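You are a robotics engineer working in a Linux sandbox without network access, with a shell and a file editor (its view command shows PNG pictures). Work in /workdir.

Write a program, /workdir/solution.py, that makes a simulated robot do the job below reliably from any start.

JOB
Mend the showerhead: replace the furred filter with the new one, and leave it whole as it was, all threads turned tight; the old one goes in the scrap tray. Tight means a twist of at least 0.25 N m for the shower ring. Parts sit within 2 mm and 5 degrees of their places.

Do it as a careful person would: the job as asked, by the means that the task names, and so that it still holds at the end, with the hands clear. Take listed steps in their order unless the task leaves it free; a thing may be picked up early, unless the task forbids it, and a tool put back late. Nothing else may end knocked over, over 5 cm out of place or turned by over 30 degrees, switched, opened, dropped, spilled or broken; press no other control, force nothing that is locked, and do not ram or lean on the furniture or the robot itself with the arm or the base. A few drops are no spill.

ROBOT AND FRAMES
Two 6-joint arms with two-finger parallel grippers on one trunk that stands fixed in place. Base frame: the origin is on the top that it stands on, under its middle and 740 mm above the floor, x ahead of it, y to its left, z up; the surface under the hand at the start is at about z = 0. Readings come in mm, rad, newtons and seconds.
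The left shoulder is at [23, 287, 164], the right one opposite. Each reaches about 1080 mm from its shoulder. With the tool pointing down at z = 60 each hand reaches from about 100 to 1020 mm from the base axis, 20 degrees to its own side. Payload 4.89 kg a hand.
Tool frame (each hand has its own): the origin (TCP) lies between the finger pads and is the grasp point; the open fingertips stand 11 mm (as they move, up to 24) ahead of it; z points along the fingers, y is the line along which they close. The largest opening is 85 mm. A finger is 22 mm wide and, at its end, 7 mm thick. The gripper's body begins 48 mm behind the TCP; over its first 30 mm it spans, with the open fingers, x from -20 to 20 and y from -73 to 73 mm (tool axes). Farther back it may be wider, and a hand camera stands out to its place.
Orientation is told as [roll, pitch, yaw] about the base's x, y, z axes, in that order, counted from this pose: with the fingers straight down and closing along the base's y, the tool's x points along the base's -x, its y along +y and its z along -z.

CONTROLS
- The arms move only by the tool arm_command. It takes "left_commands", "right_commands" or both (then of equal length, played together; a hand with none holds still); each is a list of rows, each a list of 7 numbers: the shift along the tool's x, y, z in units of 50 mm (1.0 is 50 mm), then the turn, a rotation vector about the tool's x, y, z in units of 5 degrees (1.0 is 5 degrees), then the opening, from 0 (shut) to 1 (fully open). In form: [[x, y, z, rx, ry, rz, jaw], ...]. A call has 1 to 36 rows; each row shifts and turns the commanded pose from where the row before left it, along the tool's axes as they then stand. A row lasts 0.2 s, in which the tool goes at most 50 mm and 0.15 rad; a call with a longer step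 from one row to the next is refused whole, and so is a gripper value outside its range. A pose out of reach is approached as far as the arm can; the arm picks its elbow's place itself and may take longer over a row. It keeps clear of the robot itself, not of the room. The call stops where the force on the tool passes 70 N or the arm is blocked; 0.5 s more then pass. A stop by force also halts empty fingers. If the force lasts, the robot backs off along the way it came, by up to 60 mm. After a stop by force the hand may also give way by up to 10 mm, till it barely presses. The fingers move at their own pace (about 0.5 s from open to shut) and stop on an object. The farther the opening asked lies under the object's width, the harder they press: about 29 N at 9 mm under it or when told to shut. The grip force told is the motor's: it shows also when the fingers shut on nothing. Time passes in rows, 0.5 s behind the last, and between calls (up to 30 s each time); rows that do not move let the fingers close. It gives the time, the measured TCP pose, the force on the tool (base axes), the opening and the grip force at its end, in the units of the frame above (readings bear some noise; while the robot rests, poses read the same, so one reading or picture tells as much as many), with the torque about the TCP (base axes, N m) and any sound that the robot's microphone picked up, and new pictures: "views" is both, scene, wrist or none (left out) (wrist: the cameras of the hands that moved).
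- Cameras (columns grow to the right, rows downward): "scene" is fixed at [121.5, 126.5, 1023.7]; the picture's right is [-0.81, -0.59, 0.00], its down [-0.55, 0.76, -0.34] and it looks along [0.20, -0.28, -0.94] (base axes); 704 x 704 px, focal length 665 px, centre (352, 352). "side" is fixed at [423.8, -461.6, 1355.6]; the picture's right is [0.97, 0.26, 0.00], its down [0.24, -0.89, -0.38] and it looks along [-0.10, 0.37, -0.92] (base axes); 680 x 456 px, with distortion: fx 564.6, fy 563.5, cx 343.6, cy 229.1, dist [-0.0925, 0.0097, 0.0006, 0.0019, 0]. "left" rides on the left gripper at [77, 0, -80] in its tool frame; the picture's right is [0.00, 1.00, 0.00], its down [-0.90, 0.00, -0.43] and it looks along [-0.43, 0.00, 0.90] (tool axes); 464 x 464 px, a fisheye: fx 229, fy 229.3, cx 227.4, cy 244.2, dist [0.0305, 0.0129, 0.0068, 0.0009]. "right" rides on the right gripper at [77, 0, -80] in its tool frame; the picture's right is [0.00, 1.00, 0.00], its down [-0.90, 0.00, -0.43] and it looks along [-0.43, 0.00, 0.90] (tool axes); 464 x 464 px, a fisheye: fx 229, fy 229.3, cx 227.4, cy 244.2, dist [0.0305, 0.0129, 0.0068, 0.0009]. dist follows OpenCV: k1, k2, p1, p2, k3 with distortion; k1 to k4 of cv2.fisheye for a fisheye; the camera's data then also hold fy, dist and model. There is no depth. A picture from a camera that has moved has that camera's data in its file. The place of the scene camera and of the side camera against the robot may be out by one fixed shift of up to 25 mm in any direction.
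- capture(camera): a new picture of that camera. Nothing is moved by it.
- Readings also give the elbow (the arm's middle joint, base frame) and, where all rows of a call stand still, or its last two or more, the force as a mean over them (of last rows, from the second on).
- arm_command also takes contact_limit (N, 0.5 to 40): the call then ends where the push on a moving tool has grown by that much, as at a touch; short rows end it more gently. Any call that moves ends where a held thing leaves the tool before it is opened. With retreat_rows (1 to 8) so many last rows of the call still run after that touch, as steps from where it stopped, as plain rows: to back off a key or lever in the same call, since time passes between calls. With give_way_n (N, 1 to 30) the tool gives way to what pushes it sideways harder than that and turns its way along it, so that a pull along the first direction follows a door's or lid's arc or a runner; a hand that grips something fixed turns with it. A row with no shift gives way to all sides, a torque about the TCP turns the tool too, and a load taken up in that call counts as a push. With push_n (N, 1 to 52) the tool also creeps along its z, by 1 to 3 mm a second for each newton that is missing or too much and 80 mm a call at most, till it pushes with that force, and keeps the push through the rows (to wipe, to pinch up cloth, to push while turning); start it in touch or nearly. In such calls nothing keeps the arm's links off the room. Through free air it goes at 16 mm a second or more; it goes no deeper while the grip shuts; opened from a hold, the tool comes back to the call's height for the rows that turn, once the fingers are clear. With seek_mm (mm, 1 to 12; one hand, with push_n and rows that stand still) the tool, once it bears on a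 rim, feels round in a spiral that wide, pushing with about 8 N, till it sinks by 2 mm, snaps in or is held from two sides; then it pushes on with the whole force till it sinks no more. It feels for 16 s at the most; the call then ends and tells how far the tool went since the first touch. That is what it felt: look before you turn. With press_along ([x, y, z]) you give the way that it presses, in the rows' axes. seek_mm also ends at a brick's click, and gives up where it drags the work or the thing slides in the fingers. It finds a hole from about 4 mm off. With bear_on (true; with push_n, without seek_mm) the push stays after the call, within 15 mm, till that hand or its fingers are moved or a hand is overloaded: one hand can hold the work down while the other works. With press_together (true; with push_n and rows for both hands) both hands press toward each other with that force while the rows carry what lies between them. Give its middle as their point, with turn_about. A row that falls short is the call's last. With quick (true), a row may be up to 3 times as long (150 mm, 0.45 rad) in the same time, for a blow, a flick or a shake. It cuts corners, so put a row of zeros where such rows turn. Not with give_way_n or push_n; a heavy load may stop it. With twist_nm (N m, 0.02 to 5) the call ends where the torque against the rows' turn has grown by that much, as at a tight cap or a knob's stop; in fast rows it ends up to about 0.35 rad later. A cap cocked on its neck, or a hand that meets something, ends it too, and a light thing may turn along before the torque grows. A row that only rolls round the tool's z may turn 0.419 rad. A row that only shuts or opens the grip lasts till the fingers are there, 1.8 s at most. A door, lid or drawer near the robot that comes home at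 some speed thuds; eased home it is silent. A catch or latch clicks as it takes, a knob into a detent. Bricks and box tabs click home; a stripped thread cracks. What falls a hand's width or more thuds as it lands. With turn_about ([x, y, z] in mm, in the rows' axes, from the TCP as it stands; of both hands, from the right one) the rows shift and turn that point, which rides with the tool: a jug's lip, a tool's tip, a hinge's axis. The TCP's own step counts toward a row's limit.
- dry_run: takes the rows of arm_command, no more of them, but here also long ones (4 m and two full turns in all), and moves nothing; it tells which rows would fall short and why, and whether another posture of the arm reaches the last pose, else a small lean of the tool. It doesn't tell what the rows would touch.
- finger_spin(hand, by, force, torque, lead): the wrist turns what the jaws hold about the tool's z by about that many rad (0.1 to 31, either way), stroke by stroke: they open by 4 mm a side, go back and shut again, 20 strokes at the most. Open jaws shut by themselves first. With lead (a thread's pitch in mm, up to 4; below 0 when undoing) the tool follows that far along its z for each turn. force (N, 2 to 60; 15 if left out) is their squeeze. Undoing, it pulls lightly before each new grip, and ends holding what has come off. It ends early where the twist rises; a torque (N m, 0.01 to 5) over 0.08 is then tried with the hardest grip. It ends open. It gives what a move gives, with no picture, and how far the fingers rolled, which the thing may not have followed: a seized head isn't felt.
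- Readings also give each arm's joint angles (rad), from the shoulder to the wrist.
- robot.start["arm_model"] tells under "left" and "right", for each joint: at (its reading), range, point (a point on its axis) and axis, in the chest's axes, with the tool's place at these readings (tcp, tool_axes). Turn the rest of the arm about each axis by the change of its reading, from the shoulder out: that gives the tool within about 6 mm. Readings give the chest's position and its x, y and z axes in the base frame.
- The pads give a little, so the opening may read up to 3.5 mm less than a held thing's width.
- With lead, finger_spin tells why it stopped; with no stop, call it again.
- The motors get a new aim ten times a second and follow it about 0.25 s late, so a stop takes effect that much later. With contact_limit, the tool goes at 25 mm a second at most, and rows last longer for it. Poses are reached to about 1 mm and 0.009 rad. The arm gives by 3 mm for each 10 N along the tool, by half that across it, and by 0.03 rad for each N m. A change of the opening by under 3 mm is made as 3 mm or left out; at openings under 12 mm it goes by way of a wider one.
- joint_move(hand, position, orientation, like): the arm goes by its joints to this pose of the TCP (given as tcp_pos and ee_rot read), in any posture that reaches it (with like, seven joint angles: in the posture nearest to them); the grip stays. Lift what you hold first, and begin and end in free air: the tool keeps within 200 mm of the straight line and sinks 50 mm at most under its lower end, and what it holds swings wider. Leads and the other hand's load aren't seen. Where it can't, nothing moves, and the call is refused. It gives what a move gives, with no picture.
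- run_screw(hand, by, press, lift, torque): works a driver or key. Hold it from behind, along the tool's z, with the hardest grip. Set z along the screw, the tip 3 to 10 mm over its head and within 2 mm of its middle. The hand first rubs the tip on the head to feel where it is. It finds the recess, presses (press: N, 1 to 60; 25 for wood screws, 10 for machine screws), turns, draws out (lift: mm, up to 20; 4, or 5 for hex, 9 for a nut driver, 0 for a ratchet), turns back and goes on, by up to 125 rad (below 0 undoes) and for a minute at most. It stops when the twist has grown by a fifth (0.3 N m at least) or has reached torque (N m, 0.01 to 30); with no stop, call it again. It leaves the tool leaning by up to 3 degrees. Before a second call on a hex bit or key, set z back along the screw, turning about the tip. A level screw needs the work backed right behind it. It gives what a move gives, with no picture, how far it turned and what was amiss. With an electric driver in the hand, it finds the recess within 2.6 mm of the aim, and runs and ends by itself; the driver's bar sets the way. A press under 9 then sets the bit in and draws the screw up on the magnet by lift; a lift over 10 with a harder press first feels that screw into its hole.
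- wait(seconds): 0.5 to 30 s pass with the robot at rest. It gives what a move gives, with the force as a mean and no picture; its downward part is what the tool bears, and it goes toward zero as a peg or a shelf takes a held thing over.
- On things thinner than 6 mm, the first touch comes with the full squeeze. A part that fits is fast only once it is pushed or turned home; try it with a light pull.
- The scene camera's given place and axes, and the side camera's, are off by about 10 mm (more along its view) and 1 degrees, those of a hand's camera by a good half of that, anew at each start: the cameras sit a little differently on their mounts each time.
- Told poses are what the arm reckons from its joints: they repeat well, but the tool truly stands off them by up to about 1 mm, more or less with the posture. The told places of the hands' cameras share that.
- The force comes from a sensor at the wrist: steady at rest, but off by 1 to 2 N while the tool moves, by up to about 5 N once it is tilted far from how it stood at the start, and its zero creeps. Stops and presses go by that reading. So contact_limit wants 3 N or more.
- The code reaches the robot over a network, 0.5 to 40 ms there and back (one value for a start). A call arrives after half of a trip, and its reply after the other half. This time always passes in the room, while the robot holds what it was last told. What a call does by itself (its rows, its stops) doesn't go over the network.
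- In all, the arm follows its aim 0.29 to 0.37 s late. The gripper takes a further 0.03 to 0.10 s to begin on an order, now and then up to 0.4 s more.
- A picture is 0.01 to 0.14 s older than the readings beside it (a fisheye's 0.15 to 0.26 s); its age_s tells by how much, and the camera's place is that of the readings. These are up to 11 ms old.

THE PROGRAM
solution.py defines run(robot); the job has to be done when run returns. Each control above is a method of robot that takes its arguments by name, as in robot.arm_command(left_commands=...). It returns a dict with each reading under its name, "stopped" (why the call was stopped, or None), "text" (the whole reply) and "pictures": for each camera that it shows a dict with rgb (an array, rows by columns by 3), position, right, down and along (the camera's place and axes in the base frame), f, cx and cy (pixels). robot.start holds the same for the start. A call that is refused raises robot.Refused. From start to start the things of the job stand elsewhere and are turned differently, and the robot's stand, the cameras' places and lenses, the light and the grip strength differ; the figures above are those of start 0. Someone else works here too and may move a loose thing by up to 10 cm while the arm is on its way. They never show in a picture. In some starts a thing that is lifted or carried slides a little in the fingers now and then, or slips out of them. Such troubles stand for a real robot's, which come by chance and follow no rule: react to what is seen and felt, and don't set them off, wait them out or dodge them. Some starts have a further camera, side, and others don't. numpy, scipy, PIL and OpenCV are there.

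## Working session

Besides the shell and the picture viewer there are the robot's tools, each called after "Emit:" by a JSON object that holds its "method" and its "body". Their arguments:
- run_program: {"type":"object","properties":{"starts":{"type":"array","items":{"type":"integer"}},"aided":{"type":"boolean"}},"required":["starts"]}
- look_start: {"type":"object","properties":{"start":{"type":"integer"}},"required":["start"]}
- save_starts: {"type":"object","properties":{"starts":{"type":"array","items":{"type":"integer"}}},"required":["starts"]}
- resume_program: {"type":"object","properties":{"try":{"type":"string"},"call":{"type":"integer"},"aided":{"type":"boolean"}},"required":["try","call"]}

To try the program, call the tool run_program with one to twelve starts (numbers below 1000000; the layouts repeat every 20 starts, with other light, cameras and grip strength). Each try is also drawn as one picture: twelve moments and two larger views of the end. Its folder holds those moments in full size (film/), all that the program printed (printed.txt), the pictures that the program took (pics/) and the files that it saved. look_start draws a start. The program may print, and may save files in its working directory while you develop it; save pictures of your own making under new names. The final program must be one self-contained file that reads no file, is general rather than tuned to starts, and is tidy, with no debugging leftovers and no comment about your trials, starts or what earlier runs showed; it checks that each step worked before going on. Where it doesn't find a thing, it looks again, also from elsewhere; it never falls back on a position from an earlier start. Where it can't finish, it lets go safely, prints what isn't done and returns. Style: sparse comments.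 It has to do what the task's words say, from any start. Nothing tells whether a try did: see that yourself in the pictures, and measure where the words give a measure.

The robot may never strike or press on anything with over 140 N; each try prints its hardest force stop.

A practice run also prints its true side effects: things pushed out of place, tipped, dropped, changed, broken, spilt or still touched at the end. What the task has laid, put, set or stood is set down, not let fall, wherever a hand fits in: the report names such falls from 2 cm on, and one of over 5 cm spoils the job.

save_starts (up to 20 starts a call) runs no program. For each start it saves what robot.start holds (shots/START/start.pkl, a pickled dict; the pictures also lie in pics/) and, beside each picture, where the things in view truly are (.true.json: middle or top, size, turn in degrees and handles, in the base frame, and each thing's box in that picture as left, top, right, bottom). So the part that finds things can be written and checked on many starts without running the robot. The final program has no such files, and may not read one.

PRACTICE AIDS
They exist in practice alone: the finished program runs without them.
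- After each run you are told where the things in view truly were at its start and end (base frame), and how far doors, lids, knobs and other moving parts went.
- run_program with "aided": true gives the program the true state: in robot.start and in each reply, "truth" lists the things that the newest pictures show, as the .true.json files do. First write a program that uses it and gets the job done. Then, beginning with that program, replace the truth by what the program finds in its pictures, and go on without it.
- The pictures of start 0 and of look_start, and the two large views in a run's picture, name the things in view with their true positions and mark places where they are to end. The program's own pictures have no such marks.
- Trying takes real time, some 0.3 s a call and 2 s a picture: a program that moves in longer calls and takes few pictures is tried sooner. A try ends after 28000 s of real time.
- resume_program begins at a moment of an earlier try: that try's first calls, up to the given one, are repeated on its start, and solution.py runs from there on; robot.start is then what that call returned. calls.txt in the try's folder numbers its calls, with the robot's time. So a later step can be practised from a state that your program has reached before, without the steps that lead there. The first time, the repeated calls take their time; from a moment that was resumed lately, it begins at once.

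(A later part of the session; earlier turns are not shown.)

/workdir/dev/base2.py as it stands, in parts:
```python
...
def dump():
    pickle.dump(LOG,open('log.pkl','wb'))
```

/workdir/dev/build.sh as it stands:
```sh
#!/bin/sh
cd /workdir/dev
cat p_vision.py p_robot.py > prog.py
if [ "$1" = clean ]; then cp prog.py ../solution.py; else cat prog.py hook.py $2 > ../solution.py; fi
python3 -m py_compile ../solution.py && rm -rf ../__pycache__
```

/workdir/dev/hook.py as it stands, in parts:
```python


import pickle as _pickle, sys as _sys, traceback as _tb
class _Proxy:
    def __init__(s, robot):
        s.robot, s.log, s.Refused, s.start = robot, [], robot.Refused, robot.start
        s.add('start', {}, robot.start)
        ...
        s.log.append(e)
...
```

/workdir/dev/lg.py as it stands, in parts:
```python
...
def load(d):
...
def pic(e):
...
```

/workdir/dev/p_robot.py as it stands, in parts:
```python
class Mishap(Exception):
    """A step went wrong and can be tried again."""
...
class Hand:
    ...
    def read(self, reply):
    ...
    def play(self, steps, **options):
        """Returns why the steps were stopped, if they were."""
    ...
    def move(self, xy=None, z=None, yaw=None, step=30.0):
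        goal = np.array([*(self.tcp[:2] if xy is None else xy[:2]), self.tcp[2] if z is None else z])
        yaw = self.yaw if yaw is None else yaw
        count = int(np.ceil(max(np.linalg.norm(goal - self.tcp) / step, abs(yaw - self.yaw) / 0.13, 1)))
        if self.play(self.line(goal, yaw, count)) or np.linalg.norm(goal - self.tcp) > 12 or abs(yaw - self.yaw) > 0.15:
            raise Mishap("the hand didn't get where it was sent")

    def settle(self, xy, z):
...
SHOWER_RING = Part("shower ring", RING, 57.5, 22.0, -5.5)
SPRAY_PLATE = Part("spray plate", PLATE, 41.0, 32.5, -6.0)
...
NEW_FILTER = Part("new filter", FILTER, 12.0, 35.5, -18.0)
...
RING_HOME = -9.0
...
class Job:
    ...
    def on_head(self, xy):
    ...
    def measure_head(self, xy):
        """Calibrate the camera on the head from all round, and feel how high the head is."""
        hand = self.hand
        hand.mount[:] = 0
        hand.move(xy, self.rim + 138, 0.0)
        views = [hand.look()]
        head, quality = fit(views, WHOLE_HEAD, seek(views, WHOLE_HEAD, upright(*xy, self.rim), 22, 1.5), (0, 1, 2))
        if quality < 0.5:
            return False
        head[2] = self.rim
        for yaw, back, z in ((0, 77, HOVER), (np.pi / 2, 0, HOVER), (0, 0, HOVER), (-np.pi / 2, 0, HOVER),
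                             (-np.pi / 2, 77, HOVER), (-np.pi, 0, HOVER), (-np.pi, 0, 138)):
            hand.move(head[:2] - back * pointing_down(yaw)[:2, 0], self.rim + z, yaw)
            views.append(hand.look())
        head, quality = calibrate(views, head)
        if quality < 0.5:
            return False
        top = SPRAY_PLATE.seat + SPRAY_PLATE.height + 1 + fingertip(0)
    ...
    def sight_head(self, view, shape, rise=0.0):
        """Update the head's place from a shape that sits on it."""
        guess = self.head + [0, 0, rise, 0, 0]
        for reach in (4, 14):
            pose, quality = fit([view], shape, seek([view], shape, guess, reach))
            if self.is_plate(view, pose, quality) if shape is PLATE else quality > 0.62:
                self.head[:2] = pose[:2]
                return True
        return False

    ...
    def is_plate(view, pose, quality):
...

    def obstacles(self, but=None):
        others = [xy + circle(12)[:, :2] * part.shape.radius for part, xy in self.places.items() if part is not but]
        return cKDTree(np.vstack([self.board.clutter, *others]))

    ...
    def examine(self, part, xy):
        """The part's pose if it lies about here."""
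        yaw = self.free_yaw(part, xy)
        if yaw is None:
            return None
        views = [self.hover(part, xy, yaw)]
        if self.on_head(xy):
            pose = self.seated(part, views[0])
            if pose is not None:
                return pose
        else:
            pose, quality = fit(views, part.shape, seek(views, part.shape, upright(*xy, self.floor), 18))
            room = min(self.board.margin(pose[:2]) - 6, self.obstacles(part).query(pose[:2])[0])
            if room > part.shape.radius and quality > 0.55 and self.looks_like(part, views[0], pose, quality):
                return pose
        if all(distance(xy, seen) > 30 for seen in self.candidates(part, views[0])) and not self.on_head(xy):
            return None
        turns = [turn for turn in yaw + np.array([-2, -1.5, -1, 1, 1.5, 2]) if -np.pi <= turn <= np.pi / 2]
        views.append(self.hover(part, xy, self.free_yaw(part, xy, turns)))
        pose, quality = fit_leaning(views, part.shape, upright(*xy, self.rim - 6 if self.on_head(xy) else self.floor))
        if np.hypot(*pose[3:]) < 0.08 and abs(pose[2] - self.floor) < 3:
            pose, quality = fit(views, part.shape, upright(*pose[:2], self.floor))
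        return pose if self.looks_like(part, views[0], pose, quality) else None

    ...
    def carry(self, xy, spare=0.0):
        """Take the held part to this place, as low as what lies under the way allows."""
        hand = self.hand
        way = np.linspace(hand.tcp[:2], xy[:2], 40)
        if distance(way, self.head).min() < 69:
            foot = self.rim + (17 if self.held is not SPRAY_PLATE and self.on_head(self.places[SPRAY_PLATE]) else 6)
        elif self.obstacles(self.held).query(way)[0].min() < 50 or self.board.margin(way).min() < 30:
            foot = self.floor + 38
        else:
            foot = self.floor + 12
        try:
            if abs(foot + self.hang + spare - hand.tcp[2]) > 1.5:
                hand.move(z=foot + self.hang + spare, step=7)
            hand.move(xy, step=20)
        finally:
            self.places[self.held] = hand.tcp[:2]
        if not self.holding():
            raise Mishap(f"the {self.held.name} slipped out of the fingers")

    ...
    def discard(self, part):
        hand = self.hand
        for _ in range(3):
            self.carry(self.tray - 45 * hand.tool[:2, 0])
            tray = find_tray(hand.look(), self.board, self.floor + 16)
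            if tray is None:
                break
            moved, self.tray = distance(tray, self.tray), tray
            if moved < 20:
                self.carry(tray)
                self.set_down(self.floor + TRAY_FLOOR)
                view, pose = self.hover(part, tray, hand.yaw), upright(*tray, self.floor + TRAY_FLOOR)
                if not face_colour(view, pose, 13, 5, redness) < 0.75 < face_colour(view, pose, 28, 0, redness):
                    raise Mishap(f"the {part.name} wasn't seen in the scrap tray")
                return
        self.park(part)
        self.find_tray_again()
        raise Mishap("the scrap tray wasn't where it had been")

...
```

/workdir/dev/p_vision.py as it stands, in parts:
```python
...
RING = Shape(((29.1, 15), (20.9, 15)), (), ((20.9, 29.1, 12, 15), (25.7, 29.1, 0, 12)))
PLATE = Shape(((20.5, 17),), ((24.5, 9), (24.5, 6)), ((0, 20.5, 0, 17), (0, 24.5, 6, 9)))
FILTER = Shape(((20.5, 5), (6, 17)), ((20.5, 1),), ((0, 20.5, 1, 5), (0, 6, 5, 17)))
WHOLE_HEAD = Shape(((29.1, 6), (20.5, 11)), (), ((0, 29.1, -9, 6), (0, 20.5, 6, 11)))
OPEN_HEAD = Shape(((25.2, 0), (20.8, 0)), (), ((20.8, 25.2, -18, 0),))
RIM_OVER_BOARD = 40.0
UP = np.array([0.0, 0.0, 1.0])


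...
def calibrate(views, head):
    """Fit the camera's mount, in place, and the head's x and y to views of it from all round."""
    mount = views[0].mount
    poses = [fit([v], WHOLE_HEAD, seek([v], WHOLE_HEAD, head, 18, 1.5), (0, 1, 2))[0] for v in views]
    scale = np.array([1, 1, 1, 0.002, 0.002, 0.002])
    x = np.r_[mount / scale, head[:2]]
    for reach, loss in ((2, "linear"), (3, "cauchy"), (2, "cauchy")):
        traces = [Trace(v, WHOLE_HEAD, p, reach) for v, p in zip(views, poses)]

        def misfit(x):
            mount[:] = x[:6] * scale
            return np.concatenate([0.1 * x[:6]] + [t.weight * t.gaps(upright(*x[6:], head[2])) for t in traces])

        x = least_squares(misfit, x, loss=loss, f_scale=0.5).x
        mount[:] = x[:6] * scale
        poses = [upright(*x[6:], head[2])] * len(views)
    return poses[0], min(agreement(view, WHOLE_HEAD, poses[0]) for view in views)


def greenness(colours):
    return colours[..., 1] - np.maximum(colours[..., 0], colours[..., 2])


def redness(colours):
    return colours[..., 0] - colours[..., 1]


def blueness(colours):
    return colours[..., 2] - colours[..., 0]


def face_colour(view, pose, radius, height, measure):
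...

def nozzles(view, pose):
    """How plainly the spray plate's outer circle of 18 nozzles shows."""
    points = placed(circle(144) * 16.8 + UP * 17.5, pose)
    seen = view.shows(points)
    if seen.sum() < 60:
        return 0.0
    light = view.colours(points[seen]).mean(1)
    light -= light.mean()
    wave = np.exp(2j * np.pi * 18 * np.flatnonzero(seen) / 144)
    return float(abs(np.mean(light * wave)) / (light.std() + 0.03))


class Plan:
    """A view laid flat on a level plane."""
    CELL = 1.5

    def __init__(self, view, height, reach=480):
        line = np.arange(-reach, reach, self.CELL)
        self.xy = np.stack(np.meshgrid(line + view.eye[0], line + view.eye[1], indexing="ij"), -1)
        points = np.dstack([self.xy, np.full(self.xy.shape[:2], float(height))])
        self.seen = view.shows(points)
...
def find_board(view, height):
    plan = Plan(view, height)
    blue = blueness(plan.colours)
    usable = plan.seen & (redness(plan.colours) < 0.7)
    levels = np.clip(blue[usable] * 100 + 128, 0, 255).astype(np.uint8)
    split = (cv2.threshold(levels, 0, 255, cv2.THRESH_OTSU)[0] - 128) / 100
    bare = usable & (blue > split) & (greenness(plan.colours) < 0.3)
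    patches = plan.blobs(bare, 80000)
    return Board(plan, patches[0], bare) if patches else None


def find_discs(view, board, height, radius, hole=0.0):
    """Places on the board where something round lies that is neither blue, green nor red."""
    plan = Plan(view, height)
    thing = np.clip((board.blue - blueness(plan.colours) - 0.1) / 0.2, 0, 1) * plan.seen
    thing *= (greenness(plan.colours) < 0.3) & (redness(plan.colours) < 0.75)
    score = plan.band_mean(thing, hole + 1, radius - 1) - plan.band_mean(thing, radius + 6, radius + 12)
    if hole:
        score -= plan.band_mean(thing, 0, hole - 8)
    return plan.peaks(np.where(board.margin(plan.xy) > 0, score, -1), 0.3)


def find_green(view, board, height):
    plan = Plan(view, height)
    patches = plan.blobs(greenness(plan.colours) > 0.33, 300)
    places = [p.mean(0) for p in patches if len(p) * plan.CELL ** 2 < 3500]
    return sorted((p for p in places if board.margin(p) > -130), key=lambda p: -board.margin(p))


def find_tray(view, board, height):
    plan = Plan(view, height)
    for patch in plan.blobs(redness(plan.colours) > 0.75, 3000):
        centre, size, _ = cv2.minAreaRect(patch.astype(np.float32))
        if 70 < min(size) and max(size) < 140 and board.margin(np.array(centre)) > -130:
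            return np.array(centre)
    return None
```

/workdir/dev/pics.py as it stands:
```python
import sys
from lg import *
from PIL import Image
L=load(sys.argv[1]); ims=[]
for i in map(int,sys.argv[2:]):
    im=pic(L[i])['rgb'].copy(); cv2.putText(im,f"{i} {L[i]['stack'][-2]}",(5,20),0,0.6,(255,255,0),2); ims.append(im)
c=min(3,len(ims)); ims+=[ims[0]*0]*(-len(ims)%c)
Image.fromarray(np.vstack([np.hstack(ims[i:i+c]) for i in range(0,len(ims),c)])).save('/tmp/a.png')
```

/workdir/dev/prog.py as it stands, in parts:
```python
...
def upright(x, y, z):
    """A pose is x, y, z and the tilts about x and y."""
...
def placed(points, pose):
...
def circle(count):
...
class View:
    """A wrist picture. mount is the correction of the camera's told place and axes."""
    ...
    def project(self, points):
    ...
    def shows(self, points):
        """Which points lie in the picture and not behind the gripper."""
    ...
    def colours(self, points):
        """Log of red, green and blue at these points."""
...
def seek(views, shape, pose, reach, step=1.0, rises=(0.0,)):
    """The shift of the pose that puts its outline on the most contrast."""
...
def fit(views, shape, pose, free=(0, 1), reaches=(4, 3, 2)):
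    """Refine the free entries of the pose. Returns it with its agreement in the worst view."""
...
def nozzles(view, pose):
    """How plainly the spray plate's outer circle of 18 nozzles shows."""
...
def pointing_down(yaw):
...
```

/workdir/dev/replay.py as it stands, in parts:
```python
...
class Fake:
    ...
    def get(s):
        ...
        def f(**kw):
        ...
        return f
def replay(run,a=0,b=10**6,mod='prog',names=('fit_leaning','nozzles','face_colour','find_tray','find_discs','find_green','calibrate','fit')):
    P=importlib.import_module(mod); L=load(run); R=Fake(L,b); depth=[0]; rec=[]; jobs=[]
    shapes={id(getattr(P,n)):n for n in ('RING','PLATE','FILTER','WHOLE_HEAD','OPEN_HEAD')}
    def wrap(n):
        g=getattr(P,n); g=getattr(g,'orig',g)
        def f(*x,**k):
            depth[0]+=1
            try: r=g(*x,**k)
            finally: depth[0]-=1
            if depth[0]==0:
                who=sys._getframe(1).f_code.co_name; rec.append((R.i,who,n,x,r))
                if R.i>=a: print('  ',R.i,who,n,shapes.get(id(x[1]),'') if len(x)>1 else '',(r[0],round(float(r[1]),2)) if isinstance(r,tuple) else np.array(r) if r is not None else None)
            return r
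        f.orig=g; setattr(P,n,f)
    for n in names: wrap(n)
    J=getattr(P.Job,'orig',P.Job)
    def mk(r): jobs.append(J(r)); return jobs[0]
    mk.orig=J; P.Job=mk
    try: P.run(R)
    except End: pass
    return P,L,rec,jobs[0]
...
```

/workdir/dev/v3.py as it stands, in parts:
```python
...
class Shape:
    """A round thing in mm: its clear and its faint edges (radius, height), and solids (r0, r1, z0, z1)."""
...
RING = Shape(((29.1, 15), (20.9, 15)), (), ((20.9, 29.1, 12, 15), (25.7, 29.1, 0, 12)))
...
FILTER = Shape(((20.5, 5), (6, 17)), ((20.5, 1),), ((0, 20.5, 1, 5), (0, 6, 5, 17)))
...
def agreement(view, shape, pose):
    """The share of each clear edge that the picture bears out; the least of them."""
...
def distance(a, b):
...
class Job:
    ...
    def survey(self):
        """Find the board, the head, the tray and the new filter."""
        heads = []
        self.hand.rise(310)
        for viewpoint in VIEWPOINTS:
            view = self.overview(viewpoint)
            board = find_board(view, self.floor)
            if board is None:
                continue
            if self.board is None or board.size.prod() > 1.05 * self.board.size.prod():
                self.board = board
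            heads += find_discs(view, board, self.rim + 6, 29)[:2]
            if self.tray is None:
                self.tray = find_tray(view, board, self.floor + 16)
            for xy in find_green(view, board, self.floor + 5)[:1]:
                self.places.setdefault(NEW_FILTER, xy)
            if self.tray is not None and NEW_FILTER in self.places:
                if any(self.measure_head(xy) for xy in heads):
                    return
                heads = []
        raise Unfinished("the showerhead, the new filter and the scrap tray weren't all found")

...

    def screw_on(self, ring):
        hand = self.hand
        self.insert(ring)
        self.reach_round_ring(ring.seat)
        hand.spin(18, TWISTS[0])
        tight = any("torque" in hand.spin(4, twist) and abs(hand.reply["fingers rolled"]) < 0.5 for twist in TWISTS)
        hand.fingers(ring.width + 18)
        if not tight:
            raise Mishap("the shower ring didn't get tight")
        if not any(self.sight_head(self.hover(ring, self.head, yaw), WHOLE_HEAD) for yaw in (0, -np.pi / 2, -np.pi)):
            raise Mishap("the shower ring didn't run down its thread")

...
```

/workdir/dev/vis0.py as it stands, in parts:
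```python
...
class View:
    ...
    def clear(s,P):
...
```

View /tmp/a.png

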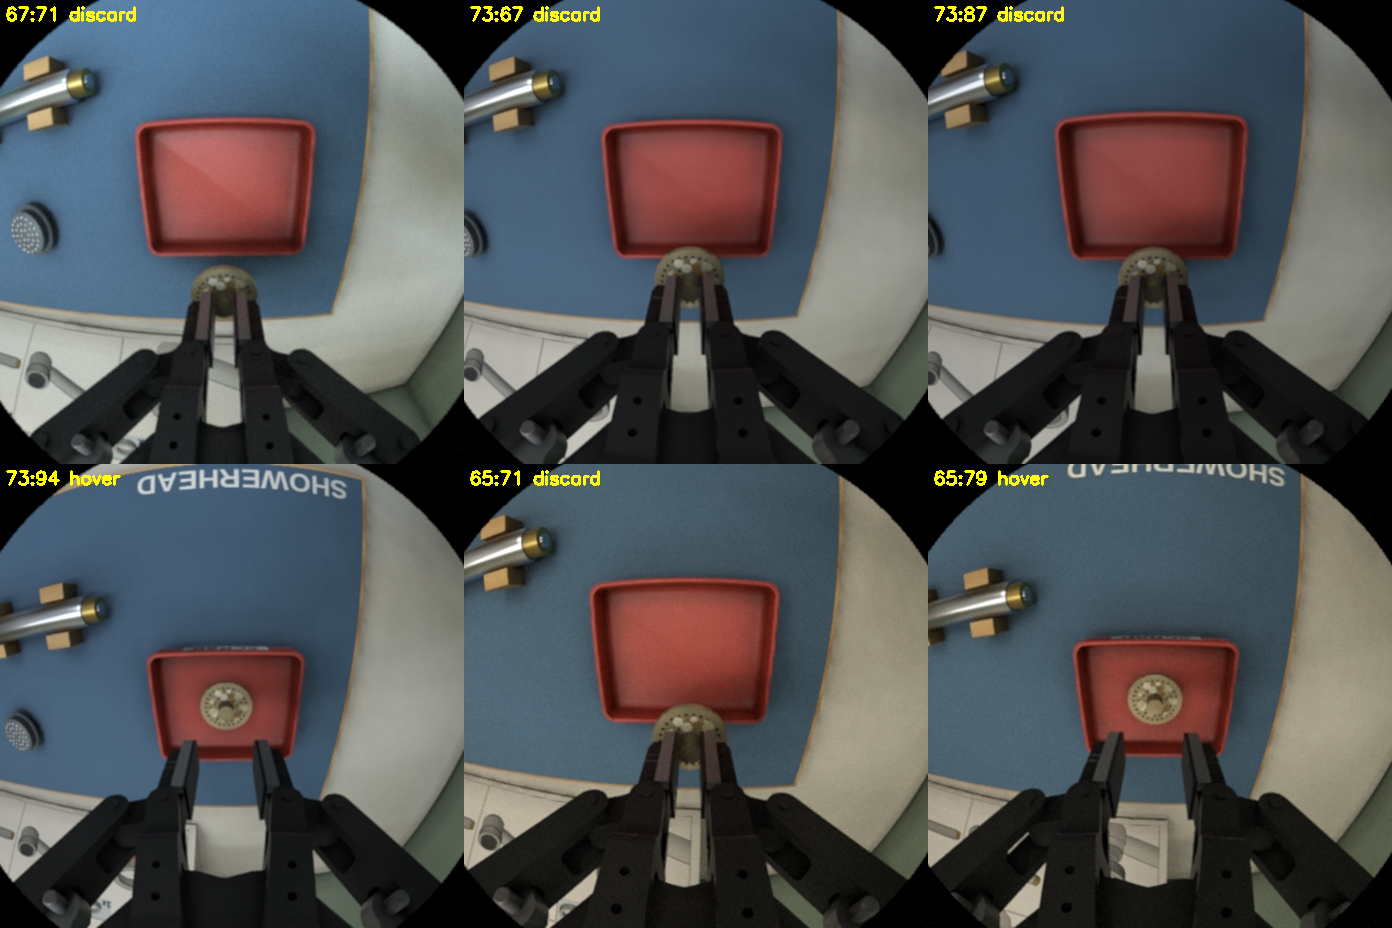

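```bash
cd /workdir/dev; cat lg.py; cat > cs.py <<'EOF'
import glob,os,sys
from lg import *
import prog as P
from collections import defaultdict
np.set_printoptions(precision=2,suppress=True,linewidth=200)
M={'R-G':lambda c:c[...,0]-c[...,1],'R-2G+B':lambda c:c[...,0]-2*c[...,1]+c[...,2],'B-R':P.blueness,'green':P.greenness}
def view(e):
    tool=P.Rotation.from_euler('xyz',e['left_ee_rot']).as_matrix()@P.pointing_down(0)
    return P.View(pic(e),np.array(e['left_tcp_pos']),tool,e['left_grip_width'],np.zeros(6))
if __name__=='__main__':
  D=defaultdict(list)
  for r in sorted(glob.glob('../runs/*/log.pkl')):
    run=r.split('/')[2]; L=load(run); seen=defaultdict(list)
    for e in L:
        if not e.get('pics') or 'left' not in e['pics'] or 'truth' not in e: continue
        T={t['name']:t for t in e['truth']}; v=view(e)
        def add(name,c,rad,z):
            pts=np.array([c[0],c[1],z])+P.circle(24)*rad
            if not v.shows(pts).all(): return
            px=v.project(pts)
            if np.ptp(px[:,0])<rad*0.8: return
            col=v.colours(pts); seen[name].append([np.median(m(col)) for m in M.values()])
        held=lambda t: np.hypot(*(np.array(t['centre'][:2])-v.tcp[:2]))<8 and v.opening<20
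        if 'scrap tray' in T and not (v.opening<20 and np.hypot(*(np.array(T['scrap tray']['centre'][:2])-v.tcp[:2]))<30): add('tray',T['scrap tray']['centre'],27,16)
        if 'furred filter' in T and T['furred filter']['centre'][2]<30: add('old',T['furred filter']['centre'],13,T['furred filter']['centre'][2]-4)
        if 'filter' in T and T['filter']['centre'][2]<30 and T['filter']['tilt']<5: add('new',T['filter']['centre'],13,T['filter']['centre'][2]-4)
        if 'spray plate' in T and T['spray plate']['centre'][2]<30: add('plate',T['spray plate']['centre'],12,29)
        if 'showerhead' in T: c=T['showerhead']['centre']; add('board',(c[0]-55,c[1]+20),10,12); add('table',(c[0]-170,c[1]),15,0)
    for k,x in seen.items(): D[k]+=x
  for k,x in D.items():
    x=np.array(x); print(k,len(x))
    for j,n in enumerate(M): print('   ',n,np.percentile(x[:,j],[0,2,50,98,100]))
EOF
python3 cs.py
```

```text
import pickle,cv2,numpy as np,glob
def load(d):
    L=pickle.load(open(f'/workdir/runs/{d}/log.pkl','rb'))
    return L
def pic(e):
    c=dict(next(iter(e['pics'].values()))); c['rgb']=cv2.imdecode(c['rgb'],1); return c
def truth(e,n):
    for t in e.get('truth',[]):
        if t['name']==n: return t
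def extra(e):
    return ' | '.join(l for l in e['text'].split('\n') if not l.startswith(('t:','left_','right_','chest','right joints','left joints')))Traceback (most recent call last):
  File "/workdir/dev/cs.py", line 16, in <module>
    T={t['name']:t for t in e['truth']}; v=view(e)
                                           ~~~~^^^
  File "/workdir/dev/cs.py", line 8, in view
    tool=P.Rotation.from_euler('xyz',e['left_ee_rot']).as_matrix()@P.pointing_down(0)
                                     ~^^^^^^^^^^^^^^^
KeyError: 'left_ee_rot'
```

```bash
cd /workdir/dev; sed -i "s/or 'truth' not in e: continue/or 'truth' not in e or 'left_ee_rot' not in e: continue/" cs.py; python3 cs.py
```

```text
tray 294
    R-G [0.57 0.63 0.87 1.   1.02]
    R-2G+B [0.53 0.55 0.68 0.77 0.78]
    B-R [-1.31 -1.26 -1.05 -0.68 -0.61]
    green [-1.02 -1.   -0.87 -0.63 -0.57]
new 261
    R-G [-0.96 -0.94 -0.67 -0.4  -0.08]
    R-2G+B [-1.58 -1.56 -1.2  -0.82 -0.13]
    B-R [-0.14 -0.05  0.17  0.37  0.46]
    green [0.05 0.31 0.53 0.65 0.67]
board 456
    R-G [-0.35 -0.32 -0.23 -0.16 -0.15]
    R-2G+B [-0.15 -0.14 -0.08 -0.02 -0.01]
    B-R [0.23 0.23 0.39 0.53 0.6 ]
    green [-0.24 -0.22 -0.15 -0.08 -0.07]
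table 295
    R-G [-0.06 -0.05  0.05  0.12  0.12]
    R-2G+B [-0.11 -0.11 -0.05  0.01  0.11]
    B-R [-0.3  -0.29 -0.12  0.07  0.13]
    green [-0.12 -0.12 -0.05  0.02  0.03]
plate 103
    R-G [-0.11 -0.1  -0.    0.08  0.09]
    R-2G+B [-0.08 -0.08 -0.02  0.04  0.04]
    B-R [-0.18 -0.16 -0.01  0.15  0.15]
    green [-0.09 -0.08 -0.03  0.01  0.03]
old 111
    R-G [-0.01 -0.    0.15  0.29  0.29]
    R-2G+B [-0.19 -0.18 -0.12  0.01  0.03]
    B-R [-0.66 -0.64 -0.42 -0.13 -0.11]
    green [-0.29 -0.29 -0.15 -0.03 -0.02]
```

```bash
cd /workdir/dev; cat > st.py <<'EOF'
"""python3 st.py MODULE RUNS...: spread of the vision scores"""
import sys,io,contextlib
from replay import *
from multiprocessing import Pool
def one(run):
    with contextlib.redirect_stdout(io.StringIO()):
        P,L,rec,job=replay(run,10**6,10**6,sys.argv[1])
    shapes={id(getattr(P,n)):n for n in ('RING','PLATE','FILTER','WHOLE_HEAD','OPEN_HEAD')}; out=[]
    for i,who,n,x,r in rec:
        st=[s for s in L[i]['stack'] if s in('examine','insert','screw_on','discard','measure_head')][-1:]
        if n in('fit','fit_leaning','calibrate'): out.append(((who,n,shapes.get(id(x[1]),''),*st),r[1],run[-2:],i))
        if n=='nozzles': out.append(((who,n,*st),r,run[-2:],i))
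        if n=='face_colour': out.append(((who,x[4].__name__,x[2],*st),r-(job.grey if x[4].__name__=='blueness' else 0),run[-2:],i))
    return out
if __name__=='__main__':
    D={}
    for o in Pool(4,maxtasksperchild=1).map(one,sys.argv[2:],1):
        for k,*v in o: D.setdefault(k,[]).append(v)
    for k in sorted(D,key=str):
        v=sorted(D[k]); f=lambda w:' '.join(f'{a:.2f}@{b}:{c}' for a,b,c in w)
        print(*k,'n',len(v),'| low',f(v[:4]),'| med %.2f'%v[len(v)//2][0],'| high',f(v[-2:]))
EOF
nproc; time python3 st.py v3 $(cd ../runs; ls -d 018_* | grep -v -e 63 -e 73 )
```

```text
2
<genexpr> fit RING examine n 33 | low 0.25@75:27 0.29@69:28 0.31@67:28 0.32@62:27 | med 0.48 | high 0.74@67:28 0.79@60:37
<genexpr> fit RING insert n 27 | low 0.31@66:155 0.37@65:156 0.38@76:151 0.39@69:154 | med 0.47 | high 0.85@69:154 0.85@70:138
check_hold fit FILTER insert n 9 | low 0.53@65:107 0.59@76:92 0.60@75:100 0.61@69:94 | med 0.65 | high 0.72@74:116 0.75@70:87
check_hold fit PLATE insert n 9 | low 0.64@74:141 0.70@76:119 0.71@65:125 0.73@75:120 | med 0.76 | high 0.81@70:105 0.82@62:111
check_hold fit RING insert n 10 | low 0.70@69:143 0.72@60:150 0.73@74:199 0.73@65:145 | med 0.76 | high 0.80@66:143 0.80@70:126
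discard redness 13 discard n 9 | low 0.10@66:76 0.10@75:77 0.10@65:79 0.13@62:77 | med 0.13 | high 0.19@69:80 0.19@74:79
discard redness 28 discard n 9 | low 0.74@65:79 0.74@66:76 0.75@75:77 0.78@70:74 | med 0.78 | high 0.81@74:79 0.82@69:80
examine fit FILTER examine n 33 | low 0.05@60:90 0.12@67:94 0.29@74:103 0.61@65:97 | med 0.70 | high 0.82@76:83 0.84@60:96
examine fit PLATE examine n 13 | low 0.11@69:106 0.51@76:102 0.52@74:131 0.53@74:128 | med 0.57 | high 0.63@62:101 0.68@70:97
examine fit RING examine n 11 | low 0.79@74:178 0.79@74:153 0.81@74:189 0.84@60:140 | med 0.90 | high 0.95@62:122 0.96@69:133
examine fit_leaning FILTER examine n 8 | low 0.62@65:97 0.63@75:88 0.65@67:102 0.67@74:91 | med 0.71 | high 0.73@66:82 0.75@65:85
examine fit_leaning PLATE examine n 3 | low 0.59@66:110 0.59@76:105 0.63@74:131 | med 0.59 | high 0.59@76:105 0.63@74:131
is_plate nozzles examine n 31 | low 0.11@76:105 0.11@66:110 0.15@76:45 0.15@76:45 | med 0.28 | high 0.45@69:112 0.51@65:117
is_plate nozzles insert n 28 | low 0.18@75:128 0.18@75:128 0.22@74:150 0.22@74:150 | med 0.40 | high 0.57@62:130 0.57@70:126
looks_like blueness 3 examine n 20 | low -0.41@75:88 -0.40@75:60 -0.40@69:63 -0.40@65:62 | med -0.38 | high -0.35@67:82 -0.31@70:57
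looks_like greenness 3 examine n 34 | low -0.19@69:63 -0.19@74:62 -0.17@60:68 -0.16@76:63 | med -0.04 | high 0.64@76:83 0.67@69:86
looks_like greenness 3 insert n 9 | low 0.59@66:104 0.59@70:94 0.62@62:98 0.65@74:125 | med 0.65 | high 0.68@76:99 0.69@69:103
measure_head blueness 12 measure_head n 10 | low 0.00@60:24 0.00@62:24 0.00@65:25 0.00@66:23 | med 0.00 | high 0.00@75:24 0.00@76:25
measure_head calibrate  measure_head n 20 | low 0.61@60:21 0.61@60:24 0.66@75:21 0.67@75:24 | med 0.72 | high 0.76@69:22 0.76@69:25
measure_head fit WHOLE_HEAD measure_head n 10 | low 0.66@60:7 0.73@74:8 0.82@67:8 0.84@70:6 | med 0.86 | high 0.90@76:8 0.90@69:8
sight_head fit OPEN_HEAD examine n 10 | low 0.73@74:62 0.79@76:63 0.83@67:60 0.83@70:57 | med 0.84 | high 0.87@62:60 0.89@69:63
sight_head fit OPEN_HEAD insert n 27 | low 0.73@74:125 0.78@75:120 0.81@65:125 0.82@70:94 | med 0.90 | high 0.97@62:91 0.97@69:94
sight_head fit PLATE examine n 10 | low 0.54@74:44 0.60@76:45 0.62@65:45 0.63@70:41 | med 0.66 | high 0.75@75:42 0.80@67:44
sight_head fit PLATE insert n 19 | low 0.43@65:145 0.51@74:162 0.55@75:140 0.56@74:150 | med 0.68 | high 0.76@70:126 0.77@62:130
sight_head fit WHOLE_HEAD screw_on n 9 | low 0.77@76:161 0.78@65:165 0.79@66:166 0.79@70:147 | med 0.79 | high 0.82@75:161 0.82@62:149
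real	0m25.079s
user	0m46.716s
sys	0m2.669s
```

```bash
cd /workdir/dev; cat > mk.py <<'EOF'
"""collect calibrated views with truth into views.pkl"""
import sys,io,contextlib,pickle
from replay import *
from multiprocessing import Pool
def one(a):
    run,mod=a
    with contextlib.redirect_stdout(io.StringIO()):
        try: P,L,rec,job=replay(run,10**6,30,mod)
        except AssertionError: return []
    return [(run,i,job.hand.mount.copy(),job.rim) for i,e in enumerate(L) if e.get('pics') and 'left' in e['pics'] and i>0]
if __name__=='__main__':
    import os
    out=pickle.load(open('views.pkl','rb')) if os.path.exists('views.pkl') else []
    for o in Pool(2,maxtasksperchild=1).map(one,[(r,sys.argv[1]) for r in sys.argv[2:]],1): out+=o
    pickle.dump(out,open('views.pkl','wb')); print(len(out))
EOF
python3 mk.py v3 $(cd ../runs; ls -d 018_* 013_*); python3 mk.py v1 $(cd ../runs; ls -d 009_* 008_*)
cat > vs.py <<'EOF'
import pickle
from lg import *
import prog as P
np.set_printoptions(precision=2,suppress=True,linewidth=200)
def views(filt=lambda run,i,e:True):
    cur=None
    for run,i,mount,rim in pickle.load(open('/workdir/dev/views.pkl','rb')):
        if cur!=run: L=load(run); cur=run
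        e=L[i]
        if not filt(run,i,e): continue
        tool=P.Rotation.from_euler('xyz',e['left_ee_rot']).as_matrix()@P.pointing_down(0)
        yield run,i,e,P.View(pic(e),np.array(e['left_tcp_pos']),tool,e['left_grip_width'],mount),{t['name']:t for t in e.get('truth',[])}
EOF
cat > t13.py <<'EOF'
from vs import *
def noz2(view,pose):
    best=0
    for r in (16.0,16.8,17.6):
        pts=P.placed(P.circle(144)*r+P.UP*17.5,pose); seen=view.shows(pts)
        if seen.sum()<60: continue
        l=view.colours(pts).mean(1); l=l-sum(np.roll(l,k) for k in range(-4,4))/8
        l=l[seen]; w=np.exp(2j*np.pi*18*np.flatnonzero(seen)/144)
        best=max(best,abs(np.mean(l*w))/(l.std()+0.02))
    return best
pos,neg=[],[]
for run,i,e,v,T in views(lambda r,i,e:e['left_tcp_pos'][2]<115 and 'measure_head' not in e['stack']):
    for n,t in T.items():
        if n not in('spray plate','shower ring','filter','furred filter'): continue
        c=np.array(t['centre']); d=np.hypot(*(c[:2]-v.tcp[:2]))
        if not(d<5 and e['left_grip_width']>t.get('w',0) and c[2]<v.tcp[2]-45 or 65<d<80 and c[2]>40 and 'insert' in e['stack']): continue
        if n!='spray plate' and 'spray plate' in T and np.hypot(*(np.array(T['spray plate']['centre'][:2])-c[:2]))<9: continue
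        g=P.upright(c[0],c[1],46 if c[2]>40 else 12)
        pose,q=P.fit([v],P.PLATE,P.seek([v],P.PLATE,g,4))
        (pos if n=='spray plate' else neg).append((round(noz2(v,pose),2),round(P.nozzles(v,pose),2),round(q,2),run[-2:],i,n[:6]))
print(len(pos),sorted(pos)[:10]); print(sorted(pos,key=lambda x:x[2])[:6]); print(len(neg),sorted(neg)[-8:])
EOF
python3 t13.py | sed 's/np.float64//g'
```

```text
421
579
126 [((0.08), 0.03, (0.64), '62', 138, 'spray '), ((0.09), 0.01, (0.7), '69', 154, 'spray '), ((0.12), 0.01, (0.73), '24', 172, 'spray '), ((0.12), 0.02, (0.74), '70', 138, 'spray '), ((0.12), 0.05, (0.81), '65', 156, 'spray '), ((0.13), 0.01, (0.46), '52', 27, 'spray '), ((0.14), 0.03, (0.73), '32', 190, 'spray '), ((0.14), 0.05, (0.66), '70', 26, 'spray '), ((0.15), 0.04, (0.73), '21', 160, 'spray '), ((0.17), 0.03, (0.71), '28', 459, 'spray ')]
[((0.61), 0.56, (0.38), '65', 145, 'spray '), ((0.62), 0.56, (0.39), '38', 150, 'spray '), ((0.62), 0.55, (0.42), '38', 168, 'spray '), ((0.13), 0.01, (0.46), '52', 27, 'spray '), ((0.25), 0.11, (0.5), '52', 165, 'spray '), ((0.62), 0.55, (0.52), '74', 162, 'spray ')]
128 [((0.16), 0.05, (0.42), '60', 68, 'furred'), ((0.16), 0.05, (0.44), '73', 58, 'furred'), ((0.16), 0.06, (0.44), '62', 60, 'furred'), ((0.17), 0.03, (0.49), '31', 56, 'furred'), ((0.17), 0.04, (0.42), '60', 128, 'filter'), ((0.19), 0.08, (0.13), '65', 125, 'filter'), ((0.19), 0.08, (0.19), '28', 110, 'filter'), ((0.26), 0.07, (0.56), '32', 72, 'furred')]
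```

```bash
cd /workdir/dev; sed -i "s/^        g=P.upright/        if n=='spray plate' and 'shower ring' in T and np.hypot(*(np.array(T['shower ring']['centre'][:2])-c[:2]))<9: continue\n        g=P.upright/" t13.py; python3 t13.py | sed 's/np.float64//g'; python3 pics.py 018_start76 45 102 105 119 60 63
```

```text
80 [((0.3), 0.15, (0.62), '76', 45, 'spray '), ((0.31), 0.16, (0.72), '75', 128, 'spray '), ((0.31), 0.25, (0.67), '70', 113, 'spray '), ((0.32), 0.2, (0.64), '28', 40, 'spray '), ((0.32), 0.22, (0.56), '74', 150, 'spray '), ((0.33), 0.26, (0.6), '70', 41, 'spray '), ((0.35), 0.19, (0.75), '75', 42, 'spray '), ((0.35), 0.21, (0.68), '31', 41, 'spray '), ((0.36), 0.28, (0.7), '24', 125, 'spray '), ((0.36), 0.29, (0.65), '62', 44, 'spray ')]
[((0.61), 0.56, (0.38), '65', 145, 'spray '), ((0.62), 0.56, (0.39), '38', 150, 'spray '), ((0.62), 0.55, (0.42), '38', 168, 'spray '), ((0.62), 0.55, (0.52), '74', 162, 'spray '), ((0.45), 0.25, (0.52), '76', 102, 'spray '), ((0.42), 0.25, (0.53), '74', 128, 'spray ')]
128 [((0.16), 0.05, (0.42), '60', 68, 'furred'), ((0.16), 0.05, (0.44), '73', 58, 'furred'), ((0.16), 0.06, (0.44), '62', 60, 'furred'), ((0.17), 0.03, (0.49), '31', 56, 'furred'), ((0.17), 0.04, (0.42), '60', 128, 'filter'), ((0.19), 0.08, (0.13), '65', 125, 'filter'), ((0.19), 0.08, (0.19), '28', 110, 'filter'), ((0.26), 0.07, (0.56), '32', 72, 'furred')]Traceback (most recent call last):
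  File "/workdir/dev/pics.py", line 6, in <module>
    im=pic(L[i])['rgb'].copy(); cv2.putText(im,f"{i} {L[i]['stack'][-2]}",(5,20),0,0.6,(255,255,0),2); ims.append(im)
       ~~~^^^^^^
  File "/workdir/dev/lg.py", line 6, in pic
    c=dict(next(iter(e['pics'].values()))); c['rgb']=cv2.imdecode(c['rgb'],1); return c
           ~~~~^^^^^^^^^^^^^^^^^^^^^^^^^^
StopIteration
```

```bash
cd /workdir/dev; cat > t14.py <<'EOF'
from vs import *
def noz3(view,pose,h=17.5,reach=2.5):
    line=np.arange(-reach,reach+.01,0.5); shifts=np.stack(np.meshgrid(line,line,[0]),-1).reshape(-1,1,3)
    score=0
    for r,n in((16.8,18),(11.2,12)):
        l=view.colours(P.placed(P.circle(8*n)*r+P.UP*h+shifts,pose)).mean(-1)
        f=abs(np.fft.rfft(l,axis=1))/(8*n)
        score=score+f[:,n]
    k=score.argmax(); sh=shifts[k,0]
    l=view.colours(P.placed(P.circle(144)*16.8+P.UP*h+sh,pose)).mean(-1)
    f=abs(np.fft.rfft(l))/144
    return score[k],f[18]/(np.sqrt((f[8:40]**2).sum())+0.01),sh
pos,neg=[],[]
for run,i,e,v,T in views(lambda r,i,e:e['left_tcp_pos'][2]<115 and 'measure_head' not in e['stack']):
    for n,t in T.items():
        if n not in('spray plate','shower ring','filter','furred filter'): continue
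        c=np.array(t['centre']); d=np.hypot(*(c[:2]-v.tcp[:2]))
        if not(d<5 and c[2]<v.tcp[2]-45 or 65<d<80 and c[2]>40 and 'insert' in e['stack']): continue
        if n!='spray plate' and 'spray plate' in T and np.hypot(*(np.array(T['spray plate']['centre'][:2])-c[:2]))<9: continue
        ring= n=='spray plate' and 'shower ring' in T and np.hypot(*(np.array(T['shower ring']['centre'][:2])-c[:2]))<9
        if ring: continue
        g=P.upright(c[0],c[1],46 if c[2]>40 else 12)
        pose,q=P.fit([v],P.PLATE,P.seek([v],P.PLATE,g,4))
        a,b,sh=noz3(v,pose); kind='above' if d>60 else 'head' if c[2]>40 else 'board'
        (pos if n=='spray plate' else neg).append((round(float(b),2),round(float(a),3),round(float(q),2),run[-2:],i,n[:6],kind,*(sh@v.tool)[:2].round(1),*((pose[:2]-c[:2])@v.tool[:2,:2]).round(1)))
for k in('above','head','board'):
    x=[p for p in pos if p[6]==k]; A=np.array([p[:3]+p[7:] for p in x]); print(k,len(x),'min',A.min(0),'mean',A.mean(0),'sd',A.std(0))
print(len(neg),[x[:7] for x in sorted(neg)[-5:]]); print([x[:7] for x in sorted(neg,key=lambda x:x[1])[-3:]])
EOF
python3 t14.py | sed 's/np.float64//g'
```

```text
above 21 min [ 0.83  0.29  0.38  0.    0.   -0.7  -0.6 ] mean [ 0.86  0.33  0.6   0.    0.    0.04 -0.07] sd [0.02 0.02 0.13 0.   0.   0.39 0.26]
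head 36 min [ 0.85  0.2   0.55 -1.5  -0.1  -0.9  -0.6 ] mean [ 0.88  0.26  0.69 -1.14 -0.01  0.07 -0.05] sd [0.01 0.03 0.06 0.22 0.02 0.48 0.35]
board 23 min [ 0.85  0.17  0.52 -1.   -0.2  -0.8  -1.  ] mean [ 0.88  0.23  0.63 -0.83 -0.03  0.   -0.05] sd [0.02 0.03 0.07 0.23 0.07 0.44 0.49]
128 [(0.28, 0.012, 0.91, '38', 160, 'shower', 'board'), (0.3, 0.012, 0.93, '38', 140, 'shower', 'board'), (0.33, 0.035, 0.3, '65', 85, 'furred', 'board'), (0.33, 0.07, 0.56, '32', 72, 'furred', 'head'), (0.34, 0.016, 0.96, '28', 320, 'shower', 'board')]
[(0.2, 0.051, 0.48, '76', 63, 'furred', 'head'), (0.23, 0.056, 0.49, '51', 104, 'filter', 'head'), (0.33, 0.07, 0.56, '32', 72, 'furred', 'head')]
```

```bash
cd /workdir/dev; cat > t15.py <<'EOF'
from vs import *
KNOB=P.Shape(((6,17),),(),P.FILTER.solids); OUT=P.Shape(((29.1,15),),(),P.RING.solids)
A={}
for run,i,e,v,T in views(lambda r,i,e:e['left_tcp_pos'][2]<115 and e['stack'][-2]=='hover'):
    for n in('filter','furred filter'):
        if n in T and T[n]['centre'][2]==43 and np.hypot(*(np.array(T[n]['centre'][:2])-v.tcp[:2]))<4 and ('spray plate' not in T or T['spray plate']['centre'][2]<30):
            head,q=P.fit([v],P.OPEN_HEAD,P.upright(*T[n]['centre'][:2],52))
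            for dz in(0,4,9,18):
                g=head+[0,0,-18-dz,0,0]
                pose,q=P.fit([v],KNOB,g,(0,1),(2,))
                A.setdefault((n,dz),[]).append((P.agreement(v,KNOB,g),q,P.distance(pose,g)))
    if 'showerhead' in T and 'spray plate' in T and T['spray plate']['centre'][2]==55 and P.distance(T['spray plate']['centre'],v.tcp)<4:
        c=T['spray plate']['centre']; r=T.get('shower ring'); z=r['centre'][2] if r and P.distance(r['centre'],c)<5 else 0
        head=P.upright(c[0],c[1],52)
        pose,q=P.fit([v],OUT,P.seek([v],OUT,head+[0,0,-7,0,0],4)); 
        w,qw=P.fit([v],P.WHOLE_HEAD,P.seek([v],P.WHOLE_HEAD,head,4))
        A.setdefault(('ring',z),[]).append((q,P.distance(pose,head),qw))
for k,x in sorted(A.items()): x=np.array(x); print(k,len(x),'min',x.min(0),'med',np.median(x,0),'max',x.max(0))
EOF
python3 t15.py
```

```text
('filter', 0) 16 min [0.59 0.69 0.02] med [0.75 0.85 0.41] max [0.87 0.94 0.96]
('filter', 4) 16 min [0.2  0.32 0.03] med [0.29 0.76 1.25] max [0.48 0.96 1.85]
('filter', 9) 16 min [0.36 0.41 0.31] med [0.58 0.71 0.75] max [0.73 0.82 1.3 ]
('filter', 18) 16 min [0.31 0.31 0.1 ] med [0.41 0.4  0.29] max [0.45 0.6  0.92]
('furred filter', 0) 20 min [0.58 0.67 0.04] med [0.73 0.78 0.28] max [0.87 0.89 0.48]
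('furred filter', 4) 20 min [0.21 0.31 0.79] med [0.26 0.69 1.72] max [0.31 0.8  1.99]
('furred filter', 9) 20 min [0.4  0.61 0.75] med [0.48 0.67 0.98] max [0.56 0.73 1.36]
('furred filter', 18) 20 min [0.27 0.28 0.2 ] med [0.36 0.43 0.56] max [0.45 0.54 1.06]
('ring', 0) 36 min [0.27 2.14 0.22] med [0.36 4.58 0.34] max [0.45 7.99 0.43]
('ring', 50.0) 29 min [0.61 0.12 0.72] med [0.71 1.36 0.79] max [0.84 2.79 0.84]
('ring', 54.0) 11 min [0.59 0.19 0.2 ] med [0.73 1.39 0.27] max [0.85 2.28 0.35]
('ring', 55.0) 6 min [0.6  0.71 0.26] med [0.66 1.28 0.29] max [0.8  1.78 0.33]
```

```bash
cd /workdir/dev; python3 - <<'EOF'
def edit(fn):
    global s,name
    name=fn; s=open(fn).read()
def rep(a,b,n=1):
    global s
    assert s.count(a)==n, (a,s.count(a))
    s=s.replace(a,b)
def between(a,b,new):
    global s
    i=s.index(a); j=s.index(b,i); s=s[:i]+new+s[j:]
def save(): open(name,'w').write(s)
edit('p_vision.py')
between('def greenness','def blueness','''def redness(colours):
    """Above RED on the tray, below GREEN on the new filter, near zero on blue, grey and brown."""
    return colours[..., 0] - 2 * colours[..., 1] + colours[..., 2]


''')
rep('RIM_OVER_BOARD = 40.0\n','RIM_OVER_BOARD = 40.0\nRED, GREEN = 0.3, -0.55\n')
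rep('PLATE = Shape(((20.5, 17),)','FITTED_RING = Shape(RING.clear[:1], (), RING.solids)\nPLATE = Shape(((20.5, 17),)')
between('def nozzles','class Plan','''def nozzles(view, pose):
    """Whether the spray plate's outer circle of 18 nozzles shows."""
    line = np.arange(-2, 2.1, 0.5)
    shifts = np.stack(np.meshgrid(line, line, [18.5]), -1).reshape(-1, 1, 3)
    waves = abs(np.fft.rfft(view.colours(placed(circle(144) * 16.8 + shifts, pose)).mean(-1))) / 144
    best = waves[waves[:, 18].argmax()]
    return best[18] > 0.6 * (np.linalg.norm(best[8:40]) + 0.02)


''')
rep('return poses[0], min(agreement(view, WHOLE_HEAD, poses[0]) for view in views)','return poses[0], np.median([agreement(view, WHOLE_HEAD, poses[0]) for view in views])')
rep('(redness(plan.colours) < 0.7)','(redness(plan.colours) < RED)')
rep('(greenness(plan.colours) < 0.3)\n    patches','(redness(plan.colours) > GREEN)\n    patches')
rep('(greenness(plan.colours) < 0.3) & (redness(plan.colours) < 0.75)','(redness(plan.colours) > GREEN) & (redness(plan.colours) < RED)')
rep('greenness(plan.colours) > 0.33','redness(plan.colours) < GREEN')
rep('redness(plan.colours) > 0.75','redness(plan.colours) > RED')
save()
edit('p_robot.py')
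rep('''        if self.play(self.line(goal, yaw, count)) or np.linalg.norm(goal - self.tcp) > 12 or abs(yaw - self.yaw) > 0.15:
            raise Mishap("the hand didn't get where it was sent")
''','''        stopped = self.play(self.line(goal, yaw, count))
        if stopped or np.linalg.norm(goal - self.tcp) > 12 or abs(yaw - self.yaw) > 0.15:
            raise Mishap(stopped or "the hand didn't get where it was sent")
''')
rep('''        if quality < 0.5:
            return False
        head[2] = self.rim''','''        if quality < 0.5 and not nozzles(views[0], head + [0, 0, SPRAY_PLATE.seat, 0, 0]):
            return False
        head[2] = self.rim''')
between('            if self.is_plate(view, pose, quality) if','    def obstacles','''            if self.looks_like(SPRAY_PLATE, view, pose, quality) if shape is PLATE else quality > 0.58:
                self.head[:2] = pose[:2]
                return True
        return False

    def looks_like(self, part, view, pose, quality):
        if part is SHOWER_RING:
            return quality > 0.62
        if part is SPRAY_PLATE:
            return quality > 0.2 and nozzles(view, pose)
        green = face_colour(view, pose, 3, 17, redness) < GREEN
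        brown = face_colour(view, pose, 3, 17, blueness) < self.grey - 0.18
        return quality > 0.5 and (green if part is NEW_FILTER else brown and not green)

    def seated(self, part, view):
        """The part's pose if the view shows it in its place in the head."""
        if part is SHOWER_RING:
            guess = self.head + [0, 0, (RING_HOME + part.seat) / 2, 0, 0]
            pose, quality = fit([view], FITTED_RING, seek([view], FITTED_RING, guess, 4))
            return pose if quality > 0.52 and distance(pose, guess) < 4 else None
        found = self.sight_head(view, PLATE, part.seat) if part is SPRAY_PLATE else self.sight_head(view, OPEN_HEAD)
        pose = self.head + [0, 0, part.seat, 0, 0]
        return pose if found and self.looks_like(part, view, pose, 1.0) else None

''')
rep("if room > part.shape.radius and quality > 0.55 and","if room > part.shape.radius and quality > 0.45 and")
rep("redness) < 0.75 < face_colour","redness) < RED < face_colour")
rep("self.rim + (17 if self.held is not SPRAY_PLATE and self.on_head(self.places[SPRAY_PLATE]) else 6)","self.rim + (19 if self.held is not SPRAY_PLATE and self.on_head(self.places[SPRAY_PLATE]) else 8)")
save()
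EOF
./build.sh; cat > t16.py <<'EOF'
from vs import *
import collections
C=collections.Counter(); errs=collections.defaultdict(list); cur=None
for run,i,e,v,T in views():
    if cur!=run: cur=run; board=None
    if e['stack'][-2]=='overview':
        b=P.find_board(v,12)
        if b is None: print('no board',run,i); continue
        if board is None: board=b; errs['board'].append(np.r_[b.centre-T['blue work board']['centre'][:2],sorted(b.size)] if 'blue work board' in T else [0,0,320,700])
        g=P.find_green(v,board,17)
        if 'filter' in T and T['filter']['centre'][2]<30:
            if not g or P.distance(g[0],T['filter']['centre'])>12: print('green',run,i,g,T['filter']['centre'])
        C['green',len(g)]+=1
    if board and 'scrap tray' in T and e['stack'][-2] in('overview','discard'):
        t=P.find_tray(v,board,28)
        if t is None: print('no tray',run,i,e['left_tcp_pos'])
        else: errs[e['stack'][-2]].append(t-T['scrap tray']['centre'][:2])
    for n,t in T.items():
        if n not in('spray plate','shower ring','filter','furred filter') or v.tcp[2]>115: continue
        c=np.array(t['centre']); d=np.hypot(*(c[:2]-v.tcp[:2]))
        if not(d<5 and c[2]<v.tcp[2]-45 or 65<d<80 and c[2]>40 and 'insert' in e['stack']): continue
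        if n!='spray plate' and 'spray plate' in T and P.distance(T['spray plate']['centre'],c)<9: continue
        if n=='spray plate' and 'shower ring' in T and P.distance(T['shower ring']['centre'],c)<9: continue
        pose,q=P.fit([v],P.PLATE,P.seek([v],P.PLATE,P.upright(c[0],c[1],46 if c[2]>40 else 12),4))
        C[n,bool(P.nozzles(v,pose))]+=1
    if e['stack'][-2]=='measure_head' and i<10:
        c=T['spray plate']['centre']
        head,q=P.fit([v],P.WHOLE_HEAD,P.seek([v],P.WHOLE_HEAD,P.upright(*v.tcp[:2],52),22,1.5),(0,1,2))
        if v.tcp[2]>150: C['first',bool(q>.5),bool(P.nozzles(v,head+[0,0,-6,0,0]))]+=1
print(C)
for k,x in errs.items(): x=np.array(x); print(k,len(x),x.min(0),x.max(0))
EOF
python3 t16.py
```

```text
Counter({('spray plate', True): 80, ('filter', False): 57, ('furred filter', False): 49, ('green', 1): 43, ('shower ring', False): 22, ('first', True, True): 21, ('green', 0): 1})
board 21 [ -0.68  -1.75 306.   684.  ] [  5.6    2.97 315.   702.  ]
overview 44 [-0.23 -1.78] [6.6 9.8]
discard 27 [ 0.08 -1.35] [2.46 0.7 ]
```

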